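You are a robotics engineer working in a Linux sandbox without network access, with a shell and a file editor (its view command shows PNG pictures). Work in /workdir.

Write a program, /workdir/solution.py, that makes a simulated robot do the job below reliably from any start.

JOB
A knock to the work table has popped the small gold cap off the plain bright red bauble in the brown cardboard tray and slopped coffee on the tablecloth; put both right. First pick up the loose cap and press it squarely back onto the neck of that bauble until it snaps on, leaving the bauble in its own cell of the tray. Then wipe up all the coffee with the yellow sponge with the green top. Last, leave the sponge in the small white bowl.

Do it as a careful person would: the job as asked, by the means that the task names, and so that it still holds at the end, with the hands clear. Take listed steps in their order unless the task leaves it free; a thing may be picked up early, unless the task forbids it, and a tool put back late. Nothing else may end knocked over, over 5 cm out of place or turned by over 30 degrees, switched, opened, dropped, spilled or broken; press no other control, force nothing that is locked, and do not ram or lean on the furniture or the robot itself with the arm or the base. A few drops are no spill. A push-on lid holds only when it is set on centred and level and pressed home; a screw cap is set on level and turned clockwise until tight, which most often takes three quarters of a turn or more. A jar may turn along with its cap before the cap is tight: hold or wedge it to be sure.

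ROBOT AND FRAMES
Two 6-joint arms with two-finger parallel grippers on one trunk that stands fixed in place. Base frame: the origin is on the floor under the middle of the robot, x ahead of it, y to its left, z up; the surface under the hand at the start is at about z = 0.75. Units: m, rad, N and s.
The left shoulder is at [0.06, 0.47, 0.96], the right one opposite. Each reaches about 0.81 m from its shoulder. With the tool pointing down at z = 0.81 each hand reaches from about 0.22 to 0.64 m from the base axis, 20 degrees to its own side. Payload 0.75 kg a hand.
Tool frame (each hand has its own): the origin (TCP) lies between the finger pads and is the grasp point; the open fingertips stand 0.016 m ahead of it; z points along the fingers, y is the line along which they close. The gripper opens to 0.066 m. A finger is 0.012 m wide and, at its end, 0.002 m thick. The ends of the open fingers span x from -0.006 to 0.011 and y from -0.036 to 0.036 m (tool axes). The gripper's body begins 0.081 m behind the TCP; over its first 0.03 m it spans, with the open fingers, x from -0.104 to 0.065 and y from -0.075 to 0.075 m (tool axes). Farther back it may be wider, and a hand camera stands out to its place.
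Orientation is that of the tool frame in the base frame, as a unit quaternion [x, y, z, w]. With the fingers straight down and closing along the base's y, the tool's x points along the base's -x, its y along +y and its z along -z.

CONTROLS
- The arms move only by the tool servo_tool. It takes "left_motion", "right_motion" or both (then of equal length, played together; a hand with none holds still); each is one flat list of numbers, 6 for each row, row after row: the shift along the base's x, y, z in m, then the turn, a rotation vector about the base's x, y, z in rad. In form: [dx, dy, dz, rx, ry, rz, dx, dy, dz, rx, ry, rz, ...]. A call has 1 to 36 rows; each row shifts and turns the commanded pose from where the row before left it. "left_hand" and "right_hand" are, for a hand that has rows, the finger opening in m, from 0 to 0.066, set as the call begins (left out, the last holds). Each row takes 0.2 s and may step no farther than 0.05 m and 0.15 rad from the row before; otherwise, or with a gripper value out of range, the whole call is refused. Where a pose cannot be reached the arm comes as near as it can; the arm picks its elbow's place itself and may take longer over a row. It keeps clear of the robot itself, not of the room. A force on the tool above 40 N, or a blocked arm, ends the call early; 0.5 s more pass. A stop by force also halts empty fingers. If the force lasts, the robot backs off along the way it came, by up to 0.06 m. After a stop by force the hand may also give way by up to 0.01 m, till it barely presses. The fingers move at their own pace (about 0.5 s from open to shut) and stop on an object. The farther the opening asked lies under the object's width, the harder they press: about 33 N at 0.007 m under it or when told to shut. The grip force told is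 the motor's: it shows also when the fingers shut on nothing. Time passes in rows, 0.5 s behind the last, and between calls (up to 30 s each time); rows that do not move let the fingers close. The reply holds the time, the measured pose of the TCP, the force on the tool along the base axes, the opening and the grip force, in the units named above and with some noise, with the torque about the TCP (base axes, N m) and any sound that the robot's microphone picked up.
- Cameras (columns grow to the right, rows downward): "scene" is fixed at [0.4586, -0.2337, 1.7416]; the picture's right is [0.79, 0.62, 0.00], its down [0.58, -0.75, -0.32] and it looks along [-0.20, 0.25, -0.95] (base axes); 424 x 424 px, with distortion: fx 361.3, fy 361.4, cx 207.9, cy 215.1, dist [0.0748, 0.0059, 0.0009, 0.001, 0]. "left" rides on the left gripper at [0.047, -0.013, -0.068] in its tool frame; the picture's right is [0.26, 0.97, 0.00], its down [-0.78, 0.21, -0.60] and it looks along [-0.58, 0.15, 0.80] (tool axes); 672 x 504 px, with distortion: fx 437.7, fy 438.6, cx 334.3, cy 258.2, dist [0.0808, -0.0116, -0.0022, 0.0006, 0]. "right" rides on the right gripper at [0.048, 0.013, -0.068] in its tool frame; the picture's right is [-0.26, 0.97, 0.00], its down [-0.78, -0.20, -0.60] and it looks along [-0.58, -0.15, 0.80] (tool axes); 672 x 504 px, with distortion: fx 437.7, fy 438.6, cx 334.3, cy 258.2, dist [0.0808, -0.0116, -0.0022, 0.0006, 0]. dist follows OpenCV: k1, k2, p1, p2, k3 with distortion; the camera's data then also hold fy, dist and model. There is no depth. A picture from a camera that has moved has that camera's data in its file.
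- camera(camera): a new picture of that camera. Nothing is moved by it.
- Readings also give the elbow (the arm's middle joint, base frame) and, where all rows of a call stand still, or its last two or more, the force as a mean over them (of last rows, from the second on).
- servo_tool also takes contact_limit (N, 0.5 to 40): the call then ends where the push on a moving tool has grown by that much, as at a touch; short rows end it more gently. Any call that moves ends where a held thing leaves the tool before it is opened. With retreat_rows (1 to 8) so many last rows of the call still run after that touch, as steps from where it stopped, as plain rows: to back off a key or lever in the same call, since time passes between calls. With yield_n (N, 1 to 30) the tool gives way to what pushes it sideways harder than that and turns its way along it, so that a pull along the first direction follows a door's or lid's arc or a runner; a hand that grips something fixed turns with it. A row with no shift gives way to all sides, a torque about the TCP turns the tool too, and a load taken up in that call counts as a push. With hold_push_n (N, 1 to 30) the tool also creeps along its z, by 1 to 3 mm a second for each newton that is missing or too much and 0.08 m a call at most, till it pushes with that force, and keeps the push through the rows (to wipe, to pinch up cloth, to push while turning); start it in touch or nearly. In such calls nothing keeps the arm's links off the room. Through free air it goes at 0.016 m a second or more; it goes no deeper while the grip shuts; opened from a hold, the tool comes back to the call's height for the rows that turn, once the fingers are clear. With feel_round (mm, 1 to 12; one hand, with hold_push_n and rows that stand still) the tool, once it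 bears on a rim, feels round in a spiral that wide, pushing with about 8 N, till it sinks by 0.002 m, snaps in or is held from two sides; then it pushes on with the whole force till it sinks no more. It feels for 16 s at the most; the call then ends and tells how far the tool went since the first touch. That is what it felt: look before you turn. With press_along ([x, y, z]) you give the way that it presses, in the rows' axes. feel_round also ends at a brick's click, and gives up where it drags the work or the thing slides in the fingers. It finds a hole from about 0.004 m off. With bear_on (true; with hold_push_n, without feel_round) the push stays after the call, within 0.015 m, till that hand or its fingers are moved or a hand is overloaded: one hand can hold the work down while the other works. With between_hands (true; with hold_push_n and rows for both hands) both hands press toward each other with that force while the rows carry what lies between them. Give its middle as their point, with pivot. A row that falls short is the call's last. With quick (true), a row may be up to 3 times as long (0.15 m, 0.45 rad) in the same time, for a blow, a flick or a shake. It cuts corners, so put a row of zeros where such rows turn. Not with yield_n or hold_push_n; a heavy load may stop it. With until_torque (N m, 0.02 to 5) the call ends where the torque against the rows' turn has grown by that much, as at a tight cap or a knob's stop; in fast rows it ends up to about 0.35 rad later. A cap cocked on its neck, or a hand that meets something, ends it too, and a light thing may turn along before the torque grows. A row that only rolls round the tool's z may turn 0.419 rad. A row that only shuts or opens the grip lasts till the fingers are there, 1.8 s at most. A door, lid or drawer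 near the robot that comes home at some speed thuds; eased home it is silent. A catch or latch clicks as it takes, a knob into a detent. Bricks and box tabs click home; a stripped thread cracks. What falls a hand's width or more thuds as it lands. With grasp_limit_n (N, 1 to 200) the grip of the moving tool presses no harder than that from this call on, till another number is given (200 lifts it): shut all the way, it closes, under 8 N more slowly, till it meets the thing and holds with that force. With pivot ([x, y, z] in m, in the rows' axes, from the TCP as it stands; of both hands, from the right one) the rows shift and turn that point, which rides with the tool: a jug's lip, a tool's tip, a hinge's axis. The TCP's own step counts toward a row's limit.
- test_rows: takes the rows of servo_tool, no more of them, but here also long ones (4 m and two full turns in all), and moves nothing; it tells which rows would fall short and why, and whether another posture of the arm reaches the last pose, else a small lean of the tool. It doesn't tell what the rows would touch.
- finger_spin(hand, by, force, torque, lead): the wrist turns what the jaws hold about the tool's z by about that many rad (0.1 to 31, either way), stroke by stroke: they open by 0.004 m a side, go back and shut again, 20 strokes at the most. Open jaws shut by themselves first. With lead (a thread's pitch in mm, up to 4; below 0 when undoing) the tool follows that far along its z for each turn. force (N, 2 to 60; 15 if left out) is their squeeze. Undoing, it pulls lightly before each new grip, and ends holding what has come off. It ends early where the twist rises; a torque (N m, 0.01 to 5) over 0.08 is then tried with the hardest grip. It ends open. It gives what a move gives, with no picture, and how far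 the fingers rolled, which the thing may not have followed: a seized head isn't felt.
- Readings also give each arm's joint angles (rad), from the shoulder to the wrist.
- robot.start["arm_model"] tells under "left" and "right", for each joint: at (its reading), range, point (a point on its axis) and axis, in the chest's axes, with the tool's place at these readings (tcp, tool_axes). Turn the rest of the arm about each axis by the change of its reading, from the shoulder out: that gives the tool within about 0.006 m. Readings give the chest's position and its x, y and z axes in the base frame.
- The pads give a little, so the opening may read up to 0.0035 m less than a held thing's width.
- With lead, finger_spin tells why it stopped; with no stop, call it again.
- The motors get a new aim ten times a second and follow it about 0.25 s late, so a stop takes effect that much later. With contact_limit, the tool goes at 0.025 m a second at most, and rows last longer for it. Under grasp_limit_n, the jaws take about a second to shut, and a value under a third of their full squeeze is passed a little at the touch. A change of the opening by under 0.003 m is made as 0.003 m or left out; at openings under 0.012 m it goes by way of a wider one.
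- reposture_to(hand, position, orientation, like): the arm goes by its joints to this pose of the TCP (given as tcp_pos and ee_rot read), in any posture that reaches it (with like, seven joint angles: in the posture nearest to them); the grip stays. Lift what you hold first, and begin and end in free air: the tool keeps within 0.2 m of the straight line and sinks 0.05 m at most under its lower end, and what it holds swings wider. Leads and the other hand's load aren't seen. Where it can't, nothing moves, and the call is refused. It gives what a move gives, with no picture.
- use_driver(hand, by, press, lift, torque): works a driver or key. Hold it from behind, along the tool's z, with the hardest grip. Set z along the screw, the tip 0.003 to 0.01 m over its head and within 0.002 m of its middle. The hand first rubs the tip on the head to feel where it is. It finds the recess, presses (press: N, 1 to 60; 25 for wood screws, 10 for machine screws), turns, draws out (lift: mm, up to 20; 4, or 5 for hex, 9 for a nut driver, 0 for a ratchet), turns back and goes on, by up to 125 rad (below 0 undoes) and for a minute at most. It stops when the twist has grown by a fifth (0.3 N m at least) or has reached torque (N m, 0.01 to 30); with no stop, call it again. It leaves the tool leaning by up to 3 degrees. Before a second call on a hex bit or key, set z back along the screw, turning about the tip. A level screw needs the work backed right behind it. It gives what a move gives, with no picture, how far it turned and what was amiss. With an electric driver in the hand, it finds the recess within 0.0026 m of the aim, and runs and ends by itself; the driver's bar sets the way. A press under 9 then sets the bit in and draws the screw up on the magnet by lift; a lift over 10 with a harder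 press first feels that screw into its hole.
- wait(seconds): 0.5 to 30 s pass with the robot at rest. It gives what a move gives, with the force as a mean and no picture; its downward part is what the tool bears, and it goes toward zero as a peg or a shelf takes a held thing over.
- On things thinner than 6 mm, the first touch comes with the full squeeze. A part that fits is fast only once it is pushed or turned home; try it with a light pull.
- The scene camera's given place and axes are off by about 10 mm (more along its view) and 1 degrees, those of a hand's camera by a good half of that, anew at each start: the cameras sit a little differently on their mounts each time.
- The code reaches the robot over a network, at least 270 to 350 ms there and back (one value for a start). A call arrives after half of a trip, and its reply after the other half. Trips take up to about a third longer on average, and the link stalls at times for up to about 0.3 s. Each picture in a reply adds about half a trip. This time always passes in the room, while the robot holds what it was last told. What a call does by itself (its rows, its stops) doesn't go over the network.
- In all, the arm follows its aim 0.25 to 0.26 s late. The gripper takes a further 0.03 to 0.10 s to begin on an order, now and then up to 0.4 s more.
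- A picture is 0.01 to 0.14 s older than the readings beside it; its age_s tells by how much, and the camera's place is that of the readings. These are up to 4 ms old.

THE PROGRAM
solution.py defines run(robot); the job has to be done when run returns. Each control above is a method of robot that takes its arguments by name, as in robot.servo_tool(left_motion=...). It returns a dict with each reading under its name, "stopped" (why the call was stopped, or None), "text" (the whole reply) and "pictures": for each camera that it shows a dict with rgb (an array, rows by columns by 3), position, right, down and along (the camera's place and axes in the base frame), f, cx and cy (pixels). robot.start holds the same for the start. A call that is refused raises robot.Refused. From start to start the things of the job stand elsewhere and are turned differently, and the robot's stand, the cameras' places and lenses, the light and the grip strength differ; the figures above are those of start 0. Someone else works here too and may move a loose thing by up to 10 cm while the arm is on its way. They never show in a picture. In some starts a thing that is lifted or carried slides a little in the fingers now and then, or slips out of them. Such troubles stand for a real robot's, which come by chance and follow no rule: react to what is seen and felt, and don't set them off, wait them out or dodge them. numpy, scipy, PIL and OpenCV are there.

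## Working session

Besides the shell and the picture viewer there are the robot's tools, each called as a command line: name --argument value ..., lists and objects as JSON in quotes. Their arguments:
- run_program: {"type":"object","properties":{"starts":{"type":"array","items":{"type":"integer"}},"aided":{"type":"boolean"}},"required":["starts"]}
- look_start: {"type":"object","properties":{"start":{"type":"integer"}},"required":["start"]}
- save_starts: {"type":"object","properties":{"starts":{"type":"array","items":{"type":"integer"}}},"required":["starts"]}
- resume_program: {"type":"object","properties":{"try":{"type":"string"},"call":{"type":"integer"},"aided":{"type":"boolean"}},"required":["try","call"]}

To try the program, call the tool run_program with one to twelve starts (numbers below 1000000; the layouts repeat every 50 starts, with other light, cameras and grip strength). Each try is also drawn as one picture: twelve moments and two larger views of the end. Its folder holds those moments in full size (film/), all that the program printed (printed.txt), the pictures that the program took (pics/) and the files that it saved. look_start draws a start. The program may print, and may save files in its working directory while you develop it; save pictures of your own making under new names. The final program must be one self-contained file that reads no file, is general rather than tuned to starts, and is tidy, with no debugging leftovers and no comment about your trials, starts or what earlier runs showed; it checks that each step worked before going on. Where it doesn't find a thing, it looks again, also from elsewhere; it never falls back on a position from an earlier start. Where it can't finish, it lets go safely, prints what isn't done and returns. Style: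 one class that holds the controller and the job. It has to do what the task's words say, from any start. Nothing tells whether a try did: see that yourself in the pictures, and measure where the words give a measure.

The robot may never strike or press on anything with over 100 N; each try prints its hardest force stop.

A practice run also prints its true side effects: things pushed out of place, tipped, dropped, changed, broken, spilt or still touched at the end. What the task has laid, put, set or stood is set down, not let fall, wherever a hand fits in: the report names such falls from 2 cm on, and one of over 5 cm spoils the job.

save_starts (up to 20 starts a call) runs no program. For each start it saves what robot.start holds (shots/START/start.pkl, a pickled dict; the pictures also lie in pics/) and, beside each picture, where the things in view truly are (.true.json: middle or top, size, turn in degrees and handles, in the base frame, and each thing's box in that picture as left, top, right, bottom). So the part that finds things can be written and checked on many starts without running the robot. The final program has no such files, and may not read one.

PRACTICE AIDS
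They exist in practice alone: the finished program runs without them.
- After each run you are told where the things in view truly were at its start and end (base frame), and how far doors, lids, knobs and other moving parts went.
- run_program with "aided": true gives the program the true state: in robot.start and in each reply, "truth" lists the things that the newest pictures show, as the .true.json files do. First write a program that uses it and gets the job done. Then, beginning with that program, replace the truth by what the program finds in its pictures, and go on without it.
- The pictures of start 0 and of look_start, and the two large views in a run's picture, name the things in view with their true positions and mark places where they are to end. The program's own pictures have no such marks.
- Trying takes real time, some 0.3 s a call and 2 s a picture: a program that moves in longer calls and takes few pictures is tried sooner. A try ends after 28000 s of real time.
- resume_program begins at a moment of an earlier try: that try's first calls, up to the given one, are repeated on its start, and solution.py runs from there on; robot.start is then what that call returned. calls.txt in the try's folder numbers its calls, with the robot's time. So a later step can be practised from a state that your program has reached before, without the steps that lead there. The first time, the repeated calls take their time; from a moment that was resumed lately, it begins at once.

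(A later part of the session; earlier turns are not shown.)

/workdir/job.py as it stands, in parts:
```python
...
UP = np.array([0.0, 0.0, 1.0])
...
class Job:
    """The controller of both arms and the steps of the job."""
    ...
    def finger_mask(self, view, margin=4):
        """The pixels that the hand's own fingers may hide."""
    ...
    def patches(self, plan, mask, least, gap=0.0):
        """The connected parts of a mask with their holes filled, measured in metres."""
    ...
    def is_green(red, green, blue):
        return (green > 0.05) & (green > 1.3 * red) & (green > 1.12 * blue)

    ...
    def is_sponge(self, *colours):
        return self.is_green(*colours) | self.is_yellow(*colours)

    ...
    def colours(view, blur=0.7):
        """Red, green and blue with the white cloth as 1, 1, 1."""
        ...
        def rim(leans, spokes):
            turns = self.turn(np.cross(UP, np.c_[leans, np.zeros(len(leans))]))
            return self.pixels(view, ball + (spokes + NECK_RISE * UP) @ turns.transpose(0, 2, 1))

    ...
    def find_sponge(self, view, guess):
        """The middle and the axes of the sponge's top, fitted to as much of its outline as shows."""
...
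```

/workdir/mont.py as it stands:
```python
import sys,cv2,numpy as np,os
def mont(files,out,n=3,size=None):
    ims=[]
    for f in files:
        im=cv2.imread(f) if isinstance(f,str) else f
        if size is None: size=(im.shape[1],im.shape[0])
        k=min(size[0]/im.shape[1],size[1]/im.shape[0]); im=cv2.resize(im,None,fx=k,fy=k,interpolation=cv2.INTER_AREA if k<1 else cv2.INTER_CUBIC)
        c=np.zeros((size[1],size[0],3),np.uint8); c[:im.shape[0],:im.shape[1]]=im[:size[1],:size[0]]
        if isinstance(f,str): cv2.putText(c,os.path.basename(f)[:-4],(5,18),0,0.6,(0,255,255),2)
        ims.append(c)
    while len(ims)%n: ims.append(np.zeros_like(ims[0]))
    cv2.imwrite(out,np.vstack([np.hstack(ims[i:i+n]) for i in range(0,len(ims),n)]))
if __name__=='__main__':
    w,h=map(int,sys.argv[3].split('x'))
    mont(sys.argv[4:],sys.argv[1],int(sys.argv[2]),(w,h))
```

```bash
cd /workdir; grep -v '   \.' runs/049_start238/log.txt | sed -n '/put_sponge/,$p' | cut -c1-200 | head -60; cat src/25_plan.py
```

```text
t226 > put_sponge [ 444.9 -300.7  801. ]
t235   look 37 right []
t235 find_sponge {centre=[ 387.3 -315.5  859.8] way=[ 505.1  558.7 -657.8] up=[ 850.9 -449.9  271.2]}
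t238 !! stopped in row 3 (right hand): the held thing left the tool; the commanded pose is now the measured one
t250 > leave_sponge (right 0.833)
t255   look 38 right []
t255 > tuck_in (right)
t258   look 39 right []
t258 find_vertical {up=[ 12.1  -2.  999.9] doubt=0.005486}
t258 find_sponge {centre=[ 449.6 -300.   810.7] way=[620.6 322.1 714.9] up=[-639.6 -319.6  699.1]}
t258 tuck_in True
t258 > bowl_is_filled ()
t263   look 40 scene 
t263 spot_bowl ()
t263 bowl_is_filled False
t263 > take_sponge (right)
t265 > locate (right spot_sponge sponge None)
t265   look 41 scene 
t265 spot_bowl ()
t265 spot_sponge ()
t265   look 42 scene 
t265 spot_bowl ()
t265 spot_sponge ()
t273   look 43 right []
t273 find_vertical {up=[-70.2 -45.4 996.5] doubt=0.006361}
t273 spot_sponge ()
t277   look 44 right []
t277 find_vertical {up=[ 13.7  19.7 999.7] doubt=0.003036}
t277 spot_sponge ()
t281   look 45 right []
t281 find_vertical {up=[  -8.4   -0.2 1000. ] doubt=0.005319}
t281 spot_sponge ()
t285   look 46 right []
t285 find_vertical {up=[ 16.   21.2 999.6] doubt=0.004193}
t285 spot_sponge ({centre=[ 485.9 -301.2  782. ] way=[999.2  40.    0. ] length=0.1079 width=0.05979 score=-0.0153} {centre=[ 461. -281.  831.] way=[1000.    0.    0.] length=0.088 width=0.048 score=-
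t289   look 47 right []
t289 find_vertical {up=[ 30.8  14.8 999.4] doubt=0.006423}
t289 spot_sponge ()
t293   look 48 right []
t293 find_vertical {up=[-22.2 -14.9 999.6] doubt=0.005568}
t293 spot_sponge ()
t297   look 49 right []
t297 find_vertical {up=[ 32.1  -0.2 999.5] doubt=0.008046}
t297 spot_sponge ({centre=[ 448.8 -303.6  831. ] way=[894.4 447.2   0. ] length=0.09144 width=0.0664 score=-0.003558})
t300   look 50 right []
t300 find_vertical {up=[-11.8   2.6 999.9] doubt=0.006105}
t300 spot_sponge ({centre=[ 446. -301.  831.] way=[894.4 447.2   0. ] length=0.08697 width=0.0664 score=-0.006825})
t300 locate (view {centre=[ 446. -301.  831.] way=[894.4 447.2   0. ] length=0.08697 width=0.0664 score=-0.006825})
t300 find_sponge {centre=[ 446.8 -300.4  810.2] way=[633.2 324.5 702.7] up=[-626.4 -318.5  711.5]}
t300 > locate (right spot_sponge sponge [ 446. -301.  831.])
t303   look 51 right []
t303 find_vertical {up=[   7.9    2.3 1000. ] doubt=0.004744}
t303 spot_sponge ({centre=[ 447.4 -300.8  831. ] way=[894.4 447.2   0. ] length=0.08787 width=0.06729 score=-0.006567})
t303 locate (view {centre=[ 447.4 -300.8  831. ] way=[894.4 447.2   0. ] length=0.08787 width=0.06729 score=-0.006567})
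t303 find_sponge {centre=[ 448.  -300.   810.2] way=[627.6 322.8 708.4] up=[-631.5 -321.   705.8]}
t303 > locate (right spot_sponge sponge [ 447.4 -300.8  831. ])
t306   look 52 right []
t306 find_vertical {up=[  -1.7    2.5 1000. ] doubt=0.004719}
t306 spot_sponge ({centre=[ 447.4 -300.8  831. ] way=[894.4 447.2   0. ] length=0.08787 width=0.06729 score=-0.006567})
t306 locate (view {centre=[ 447.4 -300.8  831. ] way=[894.4 447.2   0. ] length=0.08787 width=0.06729 score=-0.006567})
    # -------------------------------------------------- finders, from above

    def plan(self, view, height, step=0.002, middle=(0.42, 0.0), reach=(0.30, 0.62)):
        """A picture redrawn on a level plane, in the base's x and y."""
        xs, ys = (np.arange(centre - half, centre + half, step) for centre, half in zip(middle, reach))
        points = np.stack(np.broadcast_arrays(xs[:, None], ys[None], height), -1)
        spots = self.pixels(view, points)
        seen = self.in_picture(view, spots, 2) & ((points - view.eye) @ view.axes[:, 2] > 0.02)
        if hasattr(view, "tcp"):
            seen &= self.sample(self.finger_mask(view) * 1.0, spots) == 0
        blur = max(0.3, 0.4 * step * view.lens[0, 0] / abs(view.eye[2] - height))
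        red, green, blue = (self.sample(channel, spots) for channel in self.colours(view, blur))
        high, low = np.max([red, green, blue], 0), np.min([red, green, blue], 0)
        pale = seen & (high > 0.4) & (low > 0.8 * high)
        _, labels, stats, _ = cv2.connectedComponentsWithStats(np.uint8(pale), connectivity=4)
        cloth = pale & (stats[labels, 4] * step ** 2 > 0.004)
        return SimpleNamespace(points=points, step=step, seen=seen, red=red, green=green, blue=blue, high=high,
                               cloth=cloth)

    @staticmethod
    def widened(plan, mask, margin):
        return cv2.distanceTransform(np.uint8(~mask), cv2.DIST_L2, 5) * plan.step <= margin

    def patches(self, plan, mask, least, gap=0.0):
        """The connected parts of a mask with their holes filled, measured in metres."""
        kernel = cv2.getStructuringElement(cv2.MORPH_ELLIPSE, (1 + 2 * round(gap / plan.step / 2),) * 2)
        joined = cv2.morphologyEx(np.uint8(mask & plan.seen), cv2.MORPH_CLOSE, kernel)
        count, labels, stats, _ = cv2.connectedComponentsWithStats(np.uint8(binary_fill_holes(joined)))
        found = []
        for label in np.flatnonzero(stats[1:, 4] * plan.step ** 2 >= least) + 1:
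            inside = labels == label
            points = plan.points[inside]
            corners = cv2.boxPoints(cv2.minAreaRect(np.float32(points[:, :2]))).astype(float)
            short, long = sorted(np.diff(corners[:3], axis=0), key=np.linalg.norm)
            found.append(SimpleNamespace(
                inside=inside, points=points, area=len(points) * plan.step ** 2,
                centre=np.r_[corners.mean(0), points[0, 2]], way=self.unit(np.r_[long, 0]),
                length=np.linalg.norm(long) + plan.step, width=np.linalg.norm(short) + plan.step))
        return found

    def around(self, plan, patch, near, far):
        return self.widened(plan, patch.inside, far) & ~self.widened(plan, patch.inside, near) & plan.seen

    @staticmethod
    def share(mask, region):
        return np.sum(mask & region) / max(region.sum(), 1)

    def spot_bauble(self, view):
        """Crimson patches of a bauble's size that lie in brown cardboard, the best first."""
        plan = self.plan(view, BALL_Z)
        red, green, blue = plan.red, plan.green, plan.blue
        crimson = (red > 0.12) & (green < 0.5 * red) & (green - blue < 0.1 * red)
        brown = (red < 0.75) & (green > 0.55 * red) & (blue < 0.85 * red)
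        found = []
        for patch in self.patches(plan, crimson, 0.0009, 0.008):
            if 0.04 < patch.length < 0.072 and patch.width > 0.6 * patch.length:
                patch.score = self.share(brown, self.around(plan, patch, 0.004, 0.012))
                found.append(patch)
        return sorted((patch for patch in found if patch.score > 0.3), key=lambda patch: -patch.score * patch.area)

    def spot_cap(self, view):
        """Small gold patches that lie on the bare cloth, the nearest to the bauble first."""
        plan = self.plan(view, TABLE_Z + 0.005, 0.0015)
        yellow = (plan.red + plan.green) / 2 - plan.blue
        gold = (yellow > 0.2 * plan.red + 0.03) & (plan.green > 0.62 * plan.red)
        found = []
        for patch in self.patches(plan, gold, 0.00007, 0.003):
            if 0.010 < patch.length < 0.029 and all(self.share(plan.cloth, self.around(plan, patch, *band)) > 0.5
                                                    for band in ((0.005, 0.012), (0.022, 0.034))):
                patch.score = np.percentile((yellow - (plan.red - plan.green))[patch.inside], 75)
                found.append(patch)
        return sorted((patch for patch in found if patch.score > 0.1),
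                      key=lambda patch: np.linalg.norm(patch.centre - self.ball))

    @staticmethod
    def is_green(red, green, blue):
        return (green > 0.05) & (green > 1.3 * red) & (green > 1.12 * blue)

    @staticmethod
    def is_yellow(red, green, blue):
        return (green > 0.2) & (green > 0.75 * red) & (green < 1.05 * red) & (blue < 0.5 * green)

    def is_sponge(self, *colours):
        return self.is_green(*colours) | self.is_yellow(*colours)

    def spot_sponge(self, view):
        """Green patches of the size of the sponge's top, lying on the cloth or on the bowl, the best first."""
        found = []
        for floor in (TABLE_Z, TABLE_Z + BOWL_HEIGHT):
            plan = self.plan(view, floor + SPONGE[2])
            found += self.patches(plan, self.is_green(plan.red, plan.green, plan.blue), 0.003, 0.004)
        for patch in found:
            patch.score = -np.hypot(patch.length - SPONGE[0], patch.width - SPONGE[1])
        return sorted((patch for patch in found if patch.score > -0.02), key=lambda patch: -patch.score)

    def spot_coffee(self, view):
        """Brown patches that lie on the bare cloth, the most coffee-like first."""
        plan = self.plan(view, TABLE_Z)
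        red, green, blue = plan.red, plan.green, plan.blue
        brown = (red > 0.2) & (blue < 0.72 * red) & (green > 0.5 * red) & (green < 0.88 * red)
        found = []
        for patch in self.patches(plan, brown, 0.0008, 0.004):
            if patch.length < 0.16 and self.share(plan.cloth, self.around(plan, patch, 0.005, 0.015)) > 0.6:
                patch.score = np.percentile((1 - blue / np.maximum(red, 0.01))[patch.inside], 75)
                found.append(patch)
        return sorted((patch for patch in found if patch.score > 0.45), key=lambda patch: -patch.score)

    def spot_stains(self, view, spill):
        """What is left of a spill: places near it that are browner than the cloth around."""
        plan = self.plan(view, TABLE_Z, 0.002, spill.mean(0)[:2], (0.12, 0.12))
        distance = cKDTree(spill).query(plan.points)[0]
        tint = gaussian_filter(1 - plan.blue / np.maximum(plan.red, 0.05), 0.8)
        tint -= np.median(tint[plan.cloth]) if plan.cloth.any() else 0
        found = self.patches(plan, (tint > 0.035) & (plan.high > 0.25) & (distance < 0.014), 0.00002)
        for patch in found:
            patch.score = tint[patch.inside].max()
        return found

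    def spot_bowl(self, view):
        """White discs of the bowl's size that brighten toward their rim all the way round, the best first."""
        plan = self.plan(view, TABLE_Z + BOWL_HEIGHT, 0.0015)
        white = plan.seen & (plan.high > 0.3) & (np.minimum(plan.green, plan.blue) > 0.8 * plan.high)
        shade = np.float32(np.where(white, plan.green, np.nan))

        def shifted(image, spoke):
            return cv2.warpAffine(image, np.c_[np.eye(2), -spoke[1::-1] / plan.step], image.shape[::-1],
                                  borderValue=np.nan)

        spokes = self.ring(NOWHERE, UP, BOWL_RADIUS, 40)
        score, shown = np.zeros((2, *shade.shape))
        for spoke in spokes:
            rim, wall, floor = (shifted(shade, share * spoke) for share in (0.976, 0.88, 0.6))
            score += np.where(np.isnan(rim + wall + floor), 0, np.clip((rim - wall) / 0.05, -1, 1))
            shown += shifted(np.float32(plan.seen), spoke) > 0.5
        score /= np.maximum(shown, 0.8 * len(spokes))
        found = []
        for patch in self.patches(plan, score > 0.45, 0.0):
            weight = (score[patch.inside] - 0.45) ** 2
            patch.centre, patch.score = weight @ patch.points / weight.sum(), score[patch.inside].max()
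            if patch.score > 0.6 and np.linalg.norm(self.outreach("right", patch.centre)) < REACH + 0.1:
                found.append(patch)
        return sorted(found, key=lambda patch: -patch.score)
```

```bash
cd /workdir; cat vw.py; python vw.py runs/049_start238 2 672x504 - 36 37 38 40
```

```text
import sys,pickle,numpy as np,cv2
from mont import mont
# vw.py run cols WxH crop(x0,y0,x1,y1|-) idx...
V=pickle.load(open(sys.argv[1]+'/views.pkl','rb')); w,h=map(int,sys.argv[3].split('x'))
idx=[]
for a in sys.argv[5:]:
    if ':' in a: l,u=a.split(':'); idx+=list(range(int(l),min(int(u),len(V))))
    else: idx.append(int(a))
ims=[]
for i in idx or range(len(V)):
    c,t,v=V[i][:3]; im=v.rgb[...,::-1].copy()
    if sys.argv[4]!='-' and c!='scene': x0,y0,x1,y1=map(int,sys.argv[4].split(',')); im=im[y0:y1,x0:x1]
    k=min(w/im.shape[1],h/im.shape[0]); im=cv2.resize(im,None,fx=k,fy=k,interpolation=cv2.INTER_CUBIC if k>1 else cv2.INTER_AREA)
    cv2.putText(im,f'{i} t{t:.0f}',(4,16),0,.55,(0,255,255),2); ims.append(im)
mont(ims,'tmp/a.png',int(sys.argv[2]),(w,h)); print(len(V))
55
```

View /workdir/tmp/a.png

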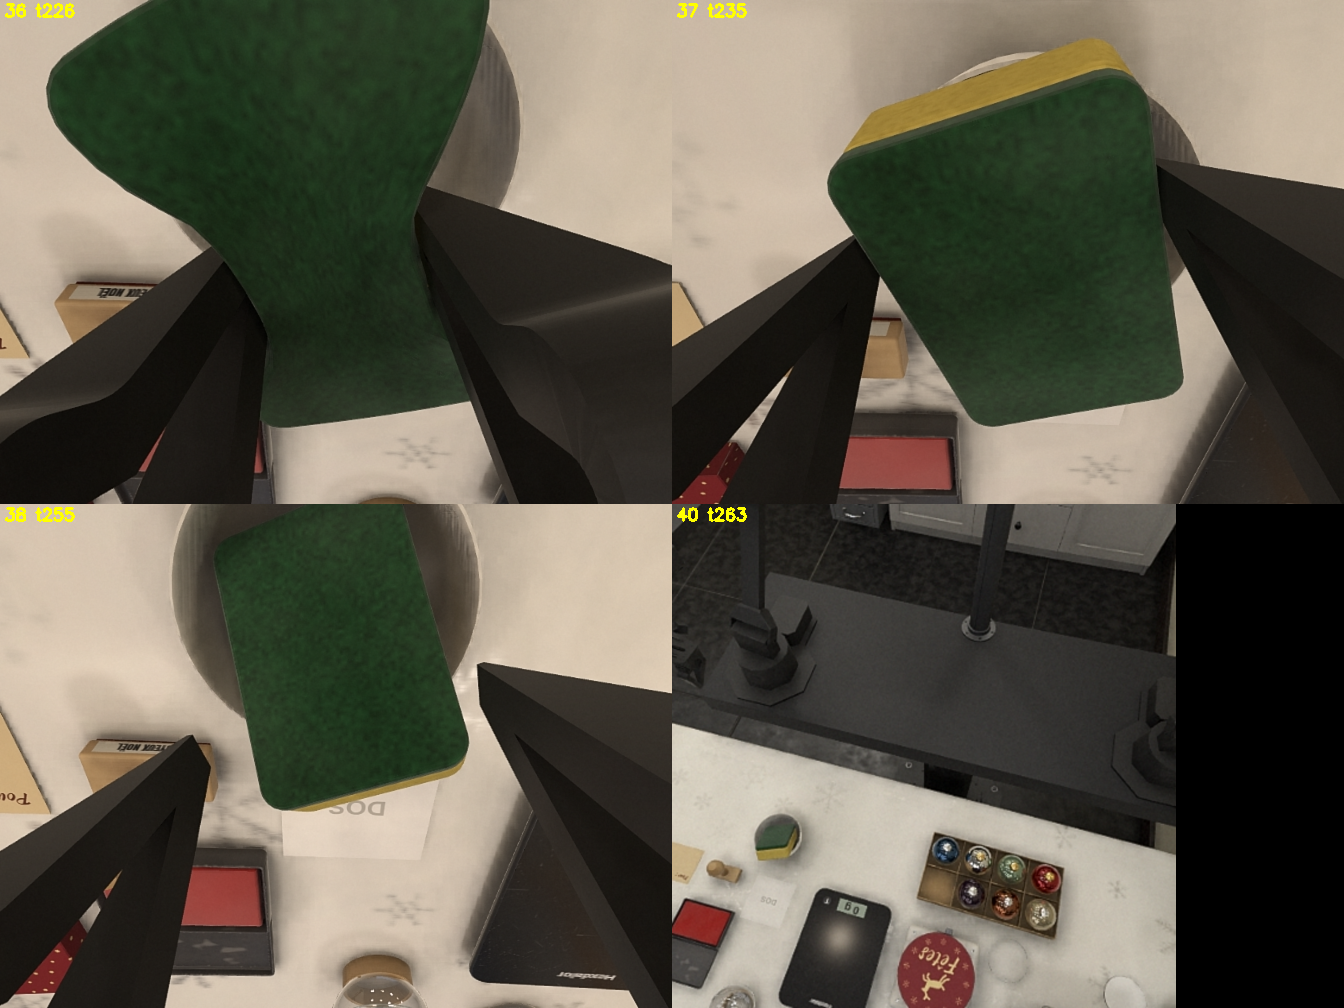

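```bash
cd /workdir; for d in runs/049*; do echo == $d; grep -v '   \.' $d/log.txt | sed -n '/put_sponge/,/bowl_is_filled [TF]/p' | grep -E 'put_sp|find_sponge|nudge' | cut -c1-150; done; cat src/34_sponge_fit.py; ls *.py
cat > t_filled.py <<'E'
import pickle,glob,numpy as np,re
from types import SimpleNamespace
from job import *
J=Job.__new__(Job)
for d in sorted(glob.glob('runs/049*')+glob.glob('runs/046*')):
    V=pickle.load(open(d+'/views.pkl','rb')); L=open(d+'/log.txt').read()
    m=re.search(r'> put_sponge \[(.*)\]',L); rim=np.array(m.group(1).split(),float)/1e3
    v=[v for c,t,v in V if c=='scene'][-1]
    plan=J.plan(v,rim[2]+.012)
    P=J.patches(plan,J.is_sponge(plan.red,plan.green,plan.blue),0.0002,0.004)
    print(d,[(round(p.area,4),round(np.linalg.norm((p.centre-rim)[:2]),3)) for p in P if np.linalg.norm((p.centre-rim)[:2])<.07])
E
python t_filled.py
```

```text
== runs/049_start232
t249 > put_sponge [ 441.9 -260.7  801. ]
t257 find_sponge {centre=[ 441.6 -261.6  830.7] way=[885.2 464.9  17.9] up=[-16.5  -7.  999.8]}
t277 find_sponge {centre=[ 443.4 -257.9  812.5] way=[600.7 369.9 708.8] up=[-597.6 -381.3  705.4]}
== runs/049_start233
t226 > put_sponge [ 476.4 -233.7  799. ]
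t234 find_sponge {centre=[ 475.  -233.8  828.7] way=[871.2 490.9   5.8] up=[  1.2 -13.9 999.9]}
t253 find_sponge {centre=[ 478.9 -231.5  810.8] way=[552.6 430.  714. ] up=[-543.5 -463.5  699.8]}
== runs/049_start234
t252 > put_sponge [ 459. -318.  801.]
t260 find_sponge {centre=[ 427.9 -329.4  865.6] way=[ 558.8  510.6 -653.4] up=[654.4 212.4 725.7]}
t281 find_sponge {centre=[ 461.1 -317.5  812.5] way=[728.8 264.5 631.6] up=[-596.5 -207.6  775.3]}
== runs/049_start235
t273 > put_sponge [ 473.6 -294.1  799. ]
t282 find_sponge {centre=[ 438.5 -306.8  864.1] way=[ 517.3  544.1 -660.5] up=[717.5 144.9 681.3]}
t301 find_sponge {centre=[ 477.1 -293.2  810.9] way=[691.1 309.2 653.3] up=[-610.9 -233.2  756.6]}
== runs/049_start238
t226 > put_sponge [ 444.9 -300.7  801. ]
t235 find_sponge {centre=[ 387.3 -315.5  859.8] way=[ 505.1  558.7 -657.8] up=[ 850.9 -449.9  271.2]}
t258 find_sponge {centre=[ 449.6 -300.   810.7] way=[620.6 322.1 714.9] up=[-639.6 -319.6  699.1]}
== runs/049_start239
t242 > put_sponge [ 436.8 -377.9  799. ]
t250 find_sponge {centre=[ 436.3 -379.1  829.1] way=[973.8 227.1  11.6] up=[ -9.  -12.5 999.9]}
t267 find_sponge {centre=[ 441.4 -378.8  811.7] way=[705.7 204.1 678.5] up=[-638.8 -231.   733.9]}
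== runs/049_start240
t273 > put_sponge [ 368.  -176.7  799. ]
t282 find_sponge {centre=[ 368.3 -175.6  828.5] way=[719.5 694.1  22.3] up=[  9.7 -42.2 999.1]}
t302 find_sponge {centre=[ 371.3 -174.2  809.1] way=[502.3 476.6 721.5] up=[-523.8 -496.2  692.4]}
== runs/049_start241
t282 > put_sponge [ 488.3 -249.9  801. ]
t290 find_sponge {centre=[ 486.9 -250.9  829.7] way=[902.3 431.1   7.8] up=[  -5.4   -6.9 1000. ]}
t308 find_sponge {centre=[ 492.3 -247.9  811. ] way=[640.6 327.5 694.5] up=[-603.1 -345.1  719.1]}
    def find_sponge(self, view, guess):
        """The middle and the axes of the sponge's top, fitted to as much of its outline as shows."""
        hidden = self.finger_mask(view)
        spot = self.pixels(view, guess.centre)
        parts = self.blobs(self.is_green(*self.colours(view, 1.2)) & ~hidden, 1500, 7)
        if not parts:
            return None
        top = np.zeros(hidden.shape, np.uint8)
        top[tuple(min(parts, key=lambda part: np.linalg.norm(part - spot, axis=1).min()).astype(int).T[::-1])] = 1
        outline = max(cv2.findContours(top, cv2.RETR_EXTERNAL, cv2.CHAIN_APPROX_NONE)[0], key=len)[::3, 0] * 1.0
        clear = self.sample(gaussian_filter(hidden * 1.0, 3), outline) < 0.01
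        rays = self.rays(view, outline)[clear & self.in_picture(view, outline, 4)]
        level = self.facing(guess.way) @ DOWNWARD

        def misfit(change):
            centre, axes = guess.centre + change[:3], self.turn(change[3:]) @ level
            points = view.eye + rays * ((centre - view.eye) @ axes[:, 2] / (rays @ axes[:, 2]))[:, None]
            beyond = np.abs((points - centre) @ axes)[:, :2] - np.array(SPONGE[:2]) / 2 + SPONGE_CORNER
            gap = np.linalg.norm(np.maximum(beyond, 0), axis=1) + np.minimum(beyond.max(1), 0) - SPONGE_CORNER
            return np.r_[gap / 0.0003, change[3:5] / 0.2]

        if len(rays) < 60:
            return None
        fits = []
        for tilt in (0, -0.6, 0.6):
            fit = SimpleNamespace(x=np.r_[NOWHERE, tilt * level[:, 1]])
            for loss in ("soft_l1", "cauchy"):
                fit = least_squares(misfit, fit.x, loss=loss, x_scale=[0.001] * 3 + [0.02] * 3)
            if np.linalg.norm(fit.x[:3]) < 0.07 and np.mean(np.abs(fit.fun) < 3) > 0.6:
                fits.append(fit)
        if not fits:
            return None
        change = min(fits, key=lambda fit: fit.cost).x
        axes = self.turn(change[3:]) @ level
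        return SimpleNamespace(centre=guess.centre + change[:3], way=axes[:, 0], up=axes[:, 2])

    def dents(self, view, top):
        """How deeply each finger bends the outline of the sponge's top, on the tool's -y and +y side."""
        along, across = np.arange(-0.030, 0.0301, 0.002), np.arange(0.018, 0.042, 0.0002)
        spine = top + along[:, None, None] * view.tool[:, 0]
        light = np.log(gaussian_filter(view.rgb[..., 0] + 5.0, 1.0))
        fingers = self.finger_mask(view) * 1.0
        depths = np.zeros(2)
        for finger, side in enumerate((-1, 1)):
            spots = self.pixels(view, spine + side * across[:, None] * view.tool[:, 1])
            slope = np.gradient(self.sample(light, spots), axis=1)
            peak = (slope > np.maximum(0.5 * slope.max(1, keepdims=True), 0.1)).argmax(1)
            edge = spots[np.arange(len(along)), peak]
            shows = (peak > 0) & self.in_picture(view, edge, 3) & (self.sample(fingers, edge) == 0)
            ends, near = shows & (np.abs(along) > 0.019), shows & (np.abs(along) < 0.015)
            if ends.sum() >= 4 and near.any():
                line = np.polyval(np.polyfit(along[ends], across[peak][ends], 1), along)
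                depths[finger] = np.mean((line - across[peak])[near])
        return depths

    def find_rim(self, view, guess):
        """The middle of the thin bright ring that the bowl's rim makes, seen from close by."""
        grey = gaussian_filter(view.rgb[..., 1] * 1.0, 1.5)
        ridge = np.clip(grey - gaussian_filter(grey, 5), -4, 4) * ~self.finger_mask(view)
        places = guess + (np.indices((37, 37, 15)).reshape(3, -1).T - [18, 18, 7]) * [0.001, 0.001, 0.002]
        spots = self.pixels(view, places[:, None] + self.ring(NOWHERE, UP, BOWL_RADIUS - 0.0008, 90))
        scores = np.mean(self.sample(ridge, spots) * self.in_picture(view, spots), axis=1)
        return SimpleNamespace(centre=places[scores.argmax()], score=scores.max())

    def rim_beneath(self, view, centre):
        """Whether the short arc of the rim that shows beside a held sponge lies where it is expected."""
        red, green, blue = self.colours(view, 1.2)
        hidden = self.finger_mask(view) | (gaussian_filter(self.is_green(red, green, blue) * 1.0, 2) > 0.02)
        spots = np.array([self.pixels(view, self.ring(centre, UP, BOWL_RADIUS + gap, 180)) for gap in (-0.004, 0.004)])
        shows = np.all(self.in_picture(view, spots) & (self.sample(hidden * 1.0, spots) == 0), axis=0)
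        inside, outside = self.sample(green, spots)[:, shows]
        return np.sum((inside > 0.25) & (outside > 1.1 * inside)) > 0.85 * max(shows.sum(), 8)

an1.py
an2.py
an3.py
an4.py
an5.py
an6.py
base.py
dev.py
devall.py
devbase.py
devcap.py
devprobe.py
devres.py
devres2.py
devrun.py
devsp.py
devtouch.py
devx.py
fing1.py
fing2.py
geo.py
job.py
kin.py
mont.py
over.py
sheet.py
sheet2.py
solution.py
t1.py
t10.py
t11.py
t12.py
t13.py
t14.py
t15.py
t16.py
t17.py
t18.py
t19.py
t2.py
t20.py
t21.py
t22.py
t23.py
t24.py
t25.py
t26.py
t27.py
t28.py
t29.py
t3.py
t30.py
t31.py
t4.py
t5.py
t6.py
t7.py
t8.py
t9.py
tab.py
vw.py
runs/046_start217 [(0.0039, np.float64(0.015))]
runs/046_start225 [(0.0054, np.float64(0.001))]
runs/046_start226 []
runs/046_start227 [(0.0058, np.float64(0.019))]
runs/046_start228 [(0.0037, np.float64(0.021))]
runs/046_start229 [(0.0041, np.float64(0.042))]
runs/046_start230 [(0.0041, np.float64(0.037)), (0.0006, np.float64(0.066))]
runs/046_start231 [(0.0041, np.float64(0.027))]
runs/049_start232 [(0.0045, np.float64(0.025)), (0.0004, np.float64(0.06))]
runs/049_start233 [(0.0047, np.float64(0.003))]
runs/049_start234 [(0.0046, np.float64(0.014))]
runs/049_start235 [(0.0034, np.float64(0.042))]
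runs/049_start238 [(0.0009, np.float64(0.009))]
runs/049_start239 [(0.0029, np.float64(0.023)), (0.0003, np.float64(0.047))]
runs/049_start240 [(0.0054, np.float64(0.011))]
runs/049_start241 [(0.0028, np.float64(0.009))]
```

```bash
cd /workdir; cat > t_put.py <<'E'
import pickle,glob,numpy as np,re,cv2
from types import SimpleNamespace
import job
from job import *
from mont import mont
np.set_printoptions(linewidth=200,suppress=True,precision=1)
J=Job.__new__(Job)
ls=job.least_squares
def spy(f,x,**k):
    r=ls(f,x,**k)
    if k['loss']=='cauchy': print('    ',r.x[:3]*1e3,r.x[3:]*57.3,'cost %.0f in %.2f n %d'%(r.cost,np.mean(np.abs(r.fun)<3),len(r.fun)))
    return r
job.least_squares=spy
ims=[]
for d in sorted(glob.glob('runs/049*')):
    V=pickle.load(open(d+'/views.pkl','rb')); L=open(d+'/log.txt').read()
    m=re.search(r'> put_sponge \[(.*)\]',L); rim=np.array(m.group(1).split(),float)/1e3
    i=int(re.search(r'look (\d+)',L[m.end():]).group(1)); v=V[i][2]
    print(d)
    s=J.find_sponge(v,SimpleNamespace(centre=rim+.032*UP,way=-v.tool[:,0]))
    im=v.rgb[...,::-1].copy(); g=J.is_green(*J.colours(v,1.2))&~J.finger_mask(v)
    cv2.drawContours(im,cv2.findContours(np.uint8(g),cv2.RETR_LIST,cv2.CHAIN_APPROX_NONE)[0],-1,(0,0,255),1)
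    ims.append(im)
mont(ims,'tmp/a.png',3,(560,420))
E
python t_put.py
```

```text
runs/049_start232
     [-0.3 -0.9 -2.3] [ 0.4 -0.9 -1. ] cost 79 in 0.99 n 321
     [-0.3 -0.9 -2.3] [ 0.4 -0.9 -1. ] cost 79 in 0.99 n 321
     [-0.3 -0.9 -2.3] [ 0.4 -0.9 -1. ] cost 79 in 0.99 n 321
runs/049_start233
     [-1.4 -0.1 -2.3] [ 0.8  0.1 -0.1] cost 58 in 1.00 n 319
     [-1.4 -0.1 -2.3] [ 0.8  0.1 -0.1] cost 58 in 1.00 n 319
     [-1.4 -0.1 -2.3] [ 0.8  0.1 -0.1] cost 58 in 1.00 n 319
runs/049_start234
     [-4.8 -3.  -2.9] [ 0.3  1.1 -1. ] cost 90 in 0.97 n 352
     [-4.8 -3.  -2.9] [ 0.3  1.1 -1. ] cost 90 in 0.97 n 352
     [-4.8 -3.  -2.9] [ 0.3  1.1 -1. ] cost 90 in 0.97 n 352
runs/049_start235
     [-4.6 -1.6 -2.3] [0.1 0.8 0.2] cost 62 in 1.00 n 331
     [-4.6 -1.6 -2.3] [0.1 0.8 0.2] cost 62 in 1.00 n 331
     [-4.6 -1.6 -2.3] [0.1 0.8 0.2] cost 62 in 1.00 n 331
runs/049_start238
     [-2.8  0.3 -3.7] [0.7 0.  2.1] cost 56 in 0.99 n 299
     [-2.8  0.3 -3.7] [0.7 0.  2.1] cost 56 in 0.99 n 299
     [-40.2 -26.3  39. ] [-0.1 47.8  3.6] cost 1 in 1.00 n 299
runs/049_start239
     [-0.5 -1.2 -1.9] [ 0.7 -0.5 -0.7] cost 68 in 0.99 n 324
     [-0.5 -1.2 -1.9] [ 0.7 -0.5 -0.7] cost 68 in 0.99 n 324
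     [-0.5 -1.2 -1.9] [ 0.7 -0.5 -0.7] cost 68 in 0.99 n 324
runs/049_start240
     [ 0.3  1.1 -2.5] [2.4 0.5 0.4] cost 66 in 1.00 n 318
     [ 0.3  1.1 -2.5] [2.4 0.5 0.4] cost 66 in 1.00 n 318
     [ 0.3  1.1 -2.5] [2.4 0.5 0.4] cost 66 in 1.00 n 318
runs/049_start241
     [-1.4 -1.  -3.3] [ 0.4 -0.3 -1.8] cost 89 in 0.98 n 319
     [-1.4 -1.  -3.3] [ 0.4 -0.3 -1.8] cost 89 in 0.98 n 319
     [ -7.1  -4.7 -23.9] [-50.8 102.3   0.7] cost 568 in 0.44 n 319
```

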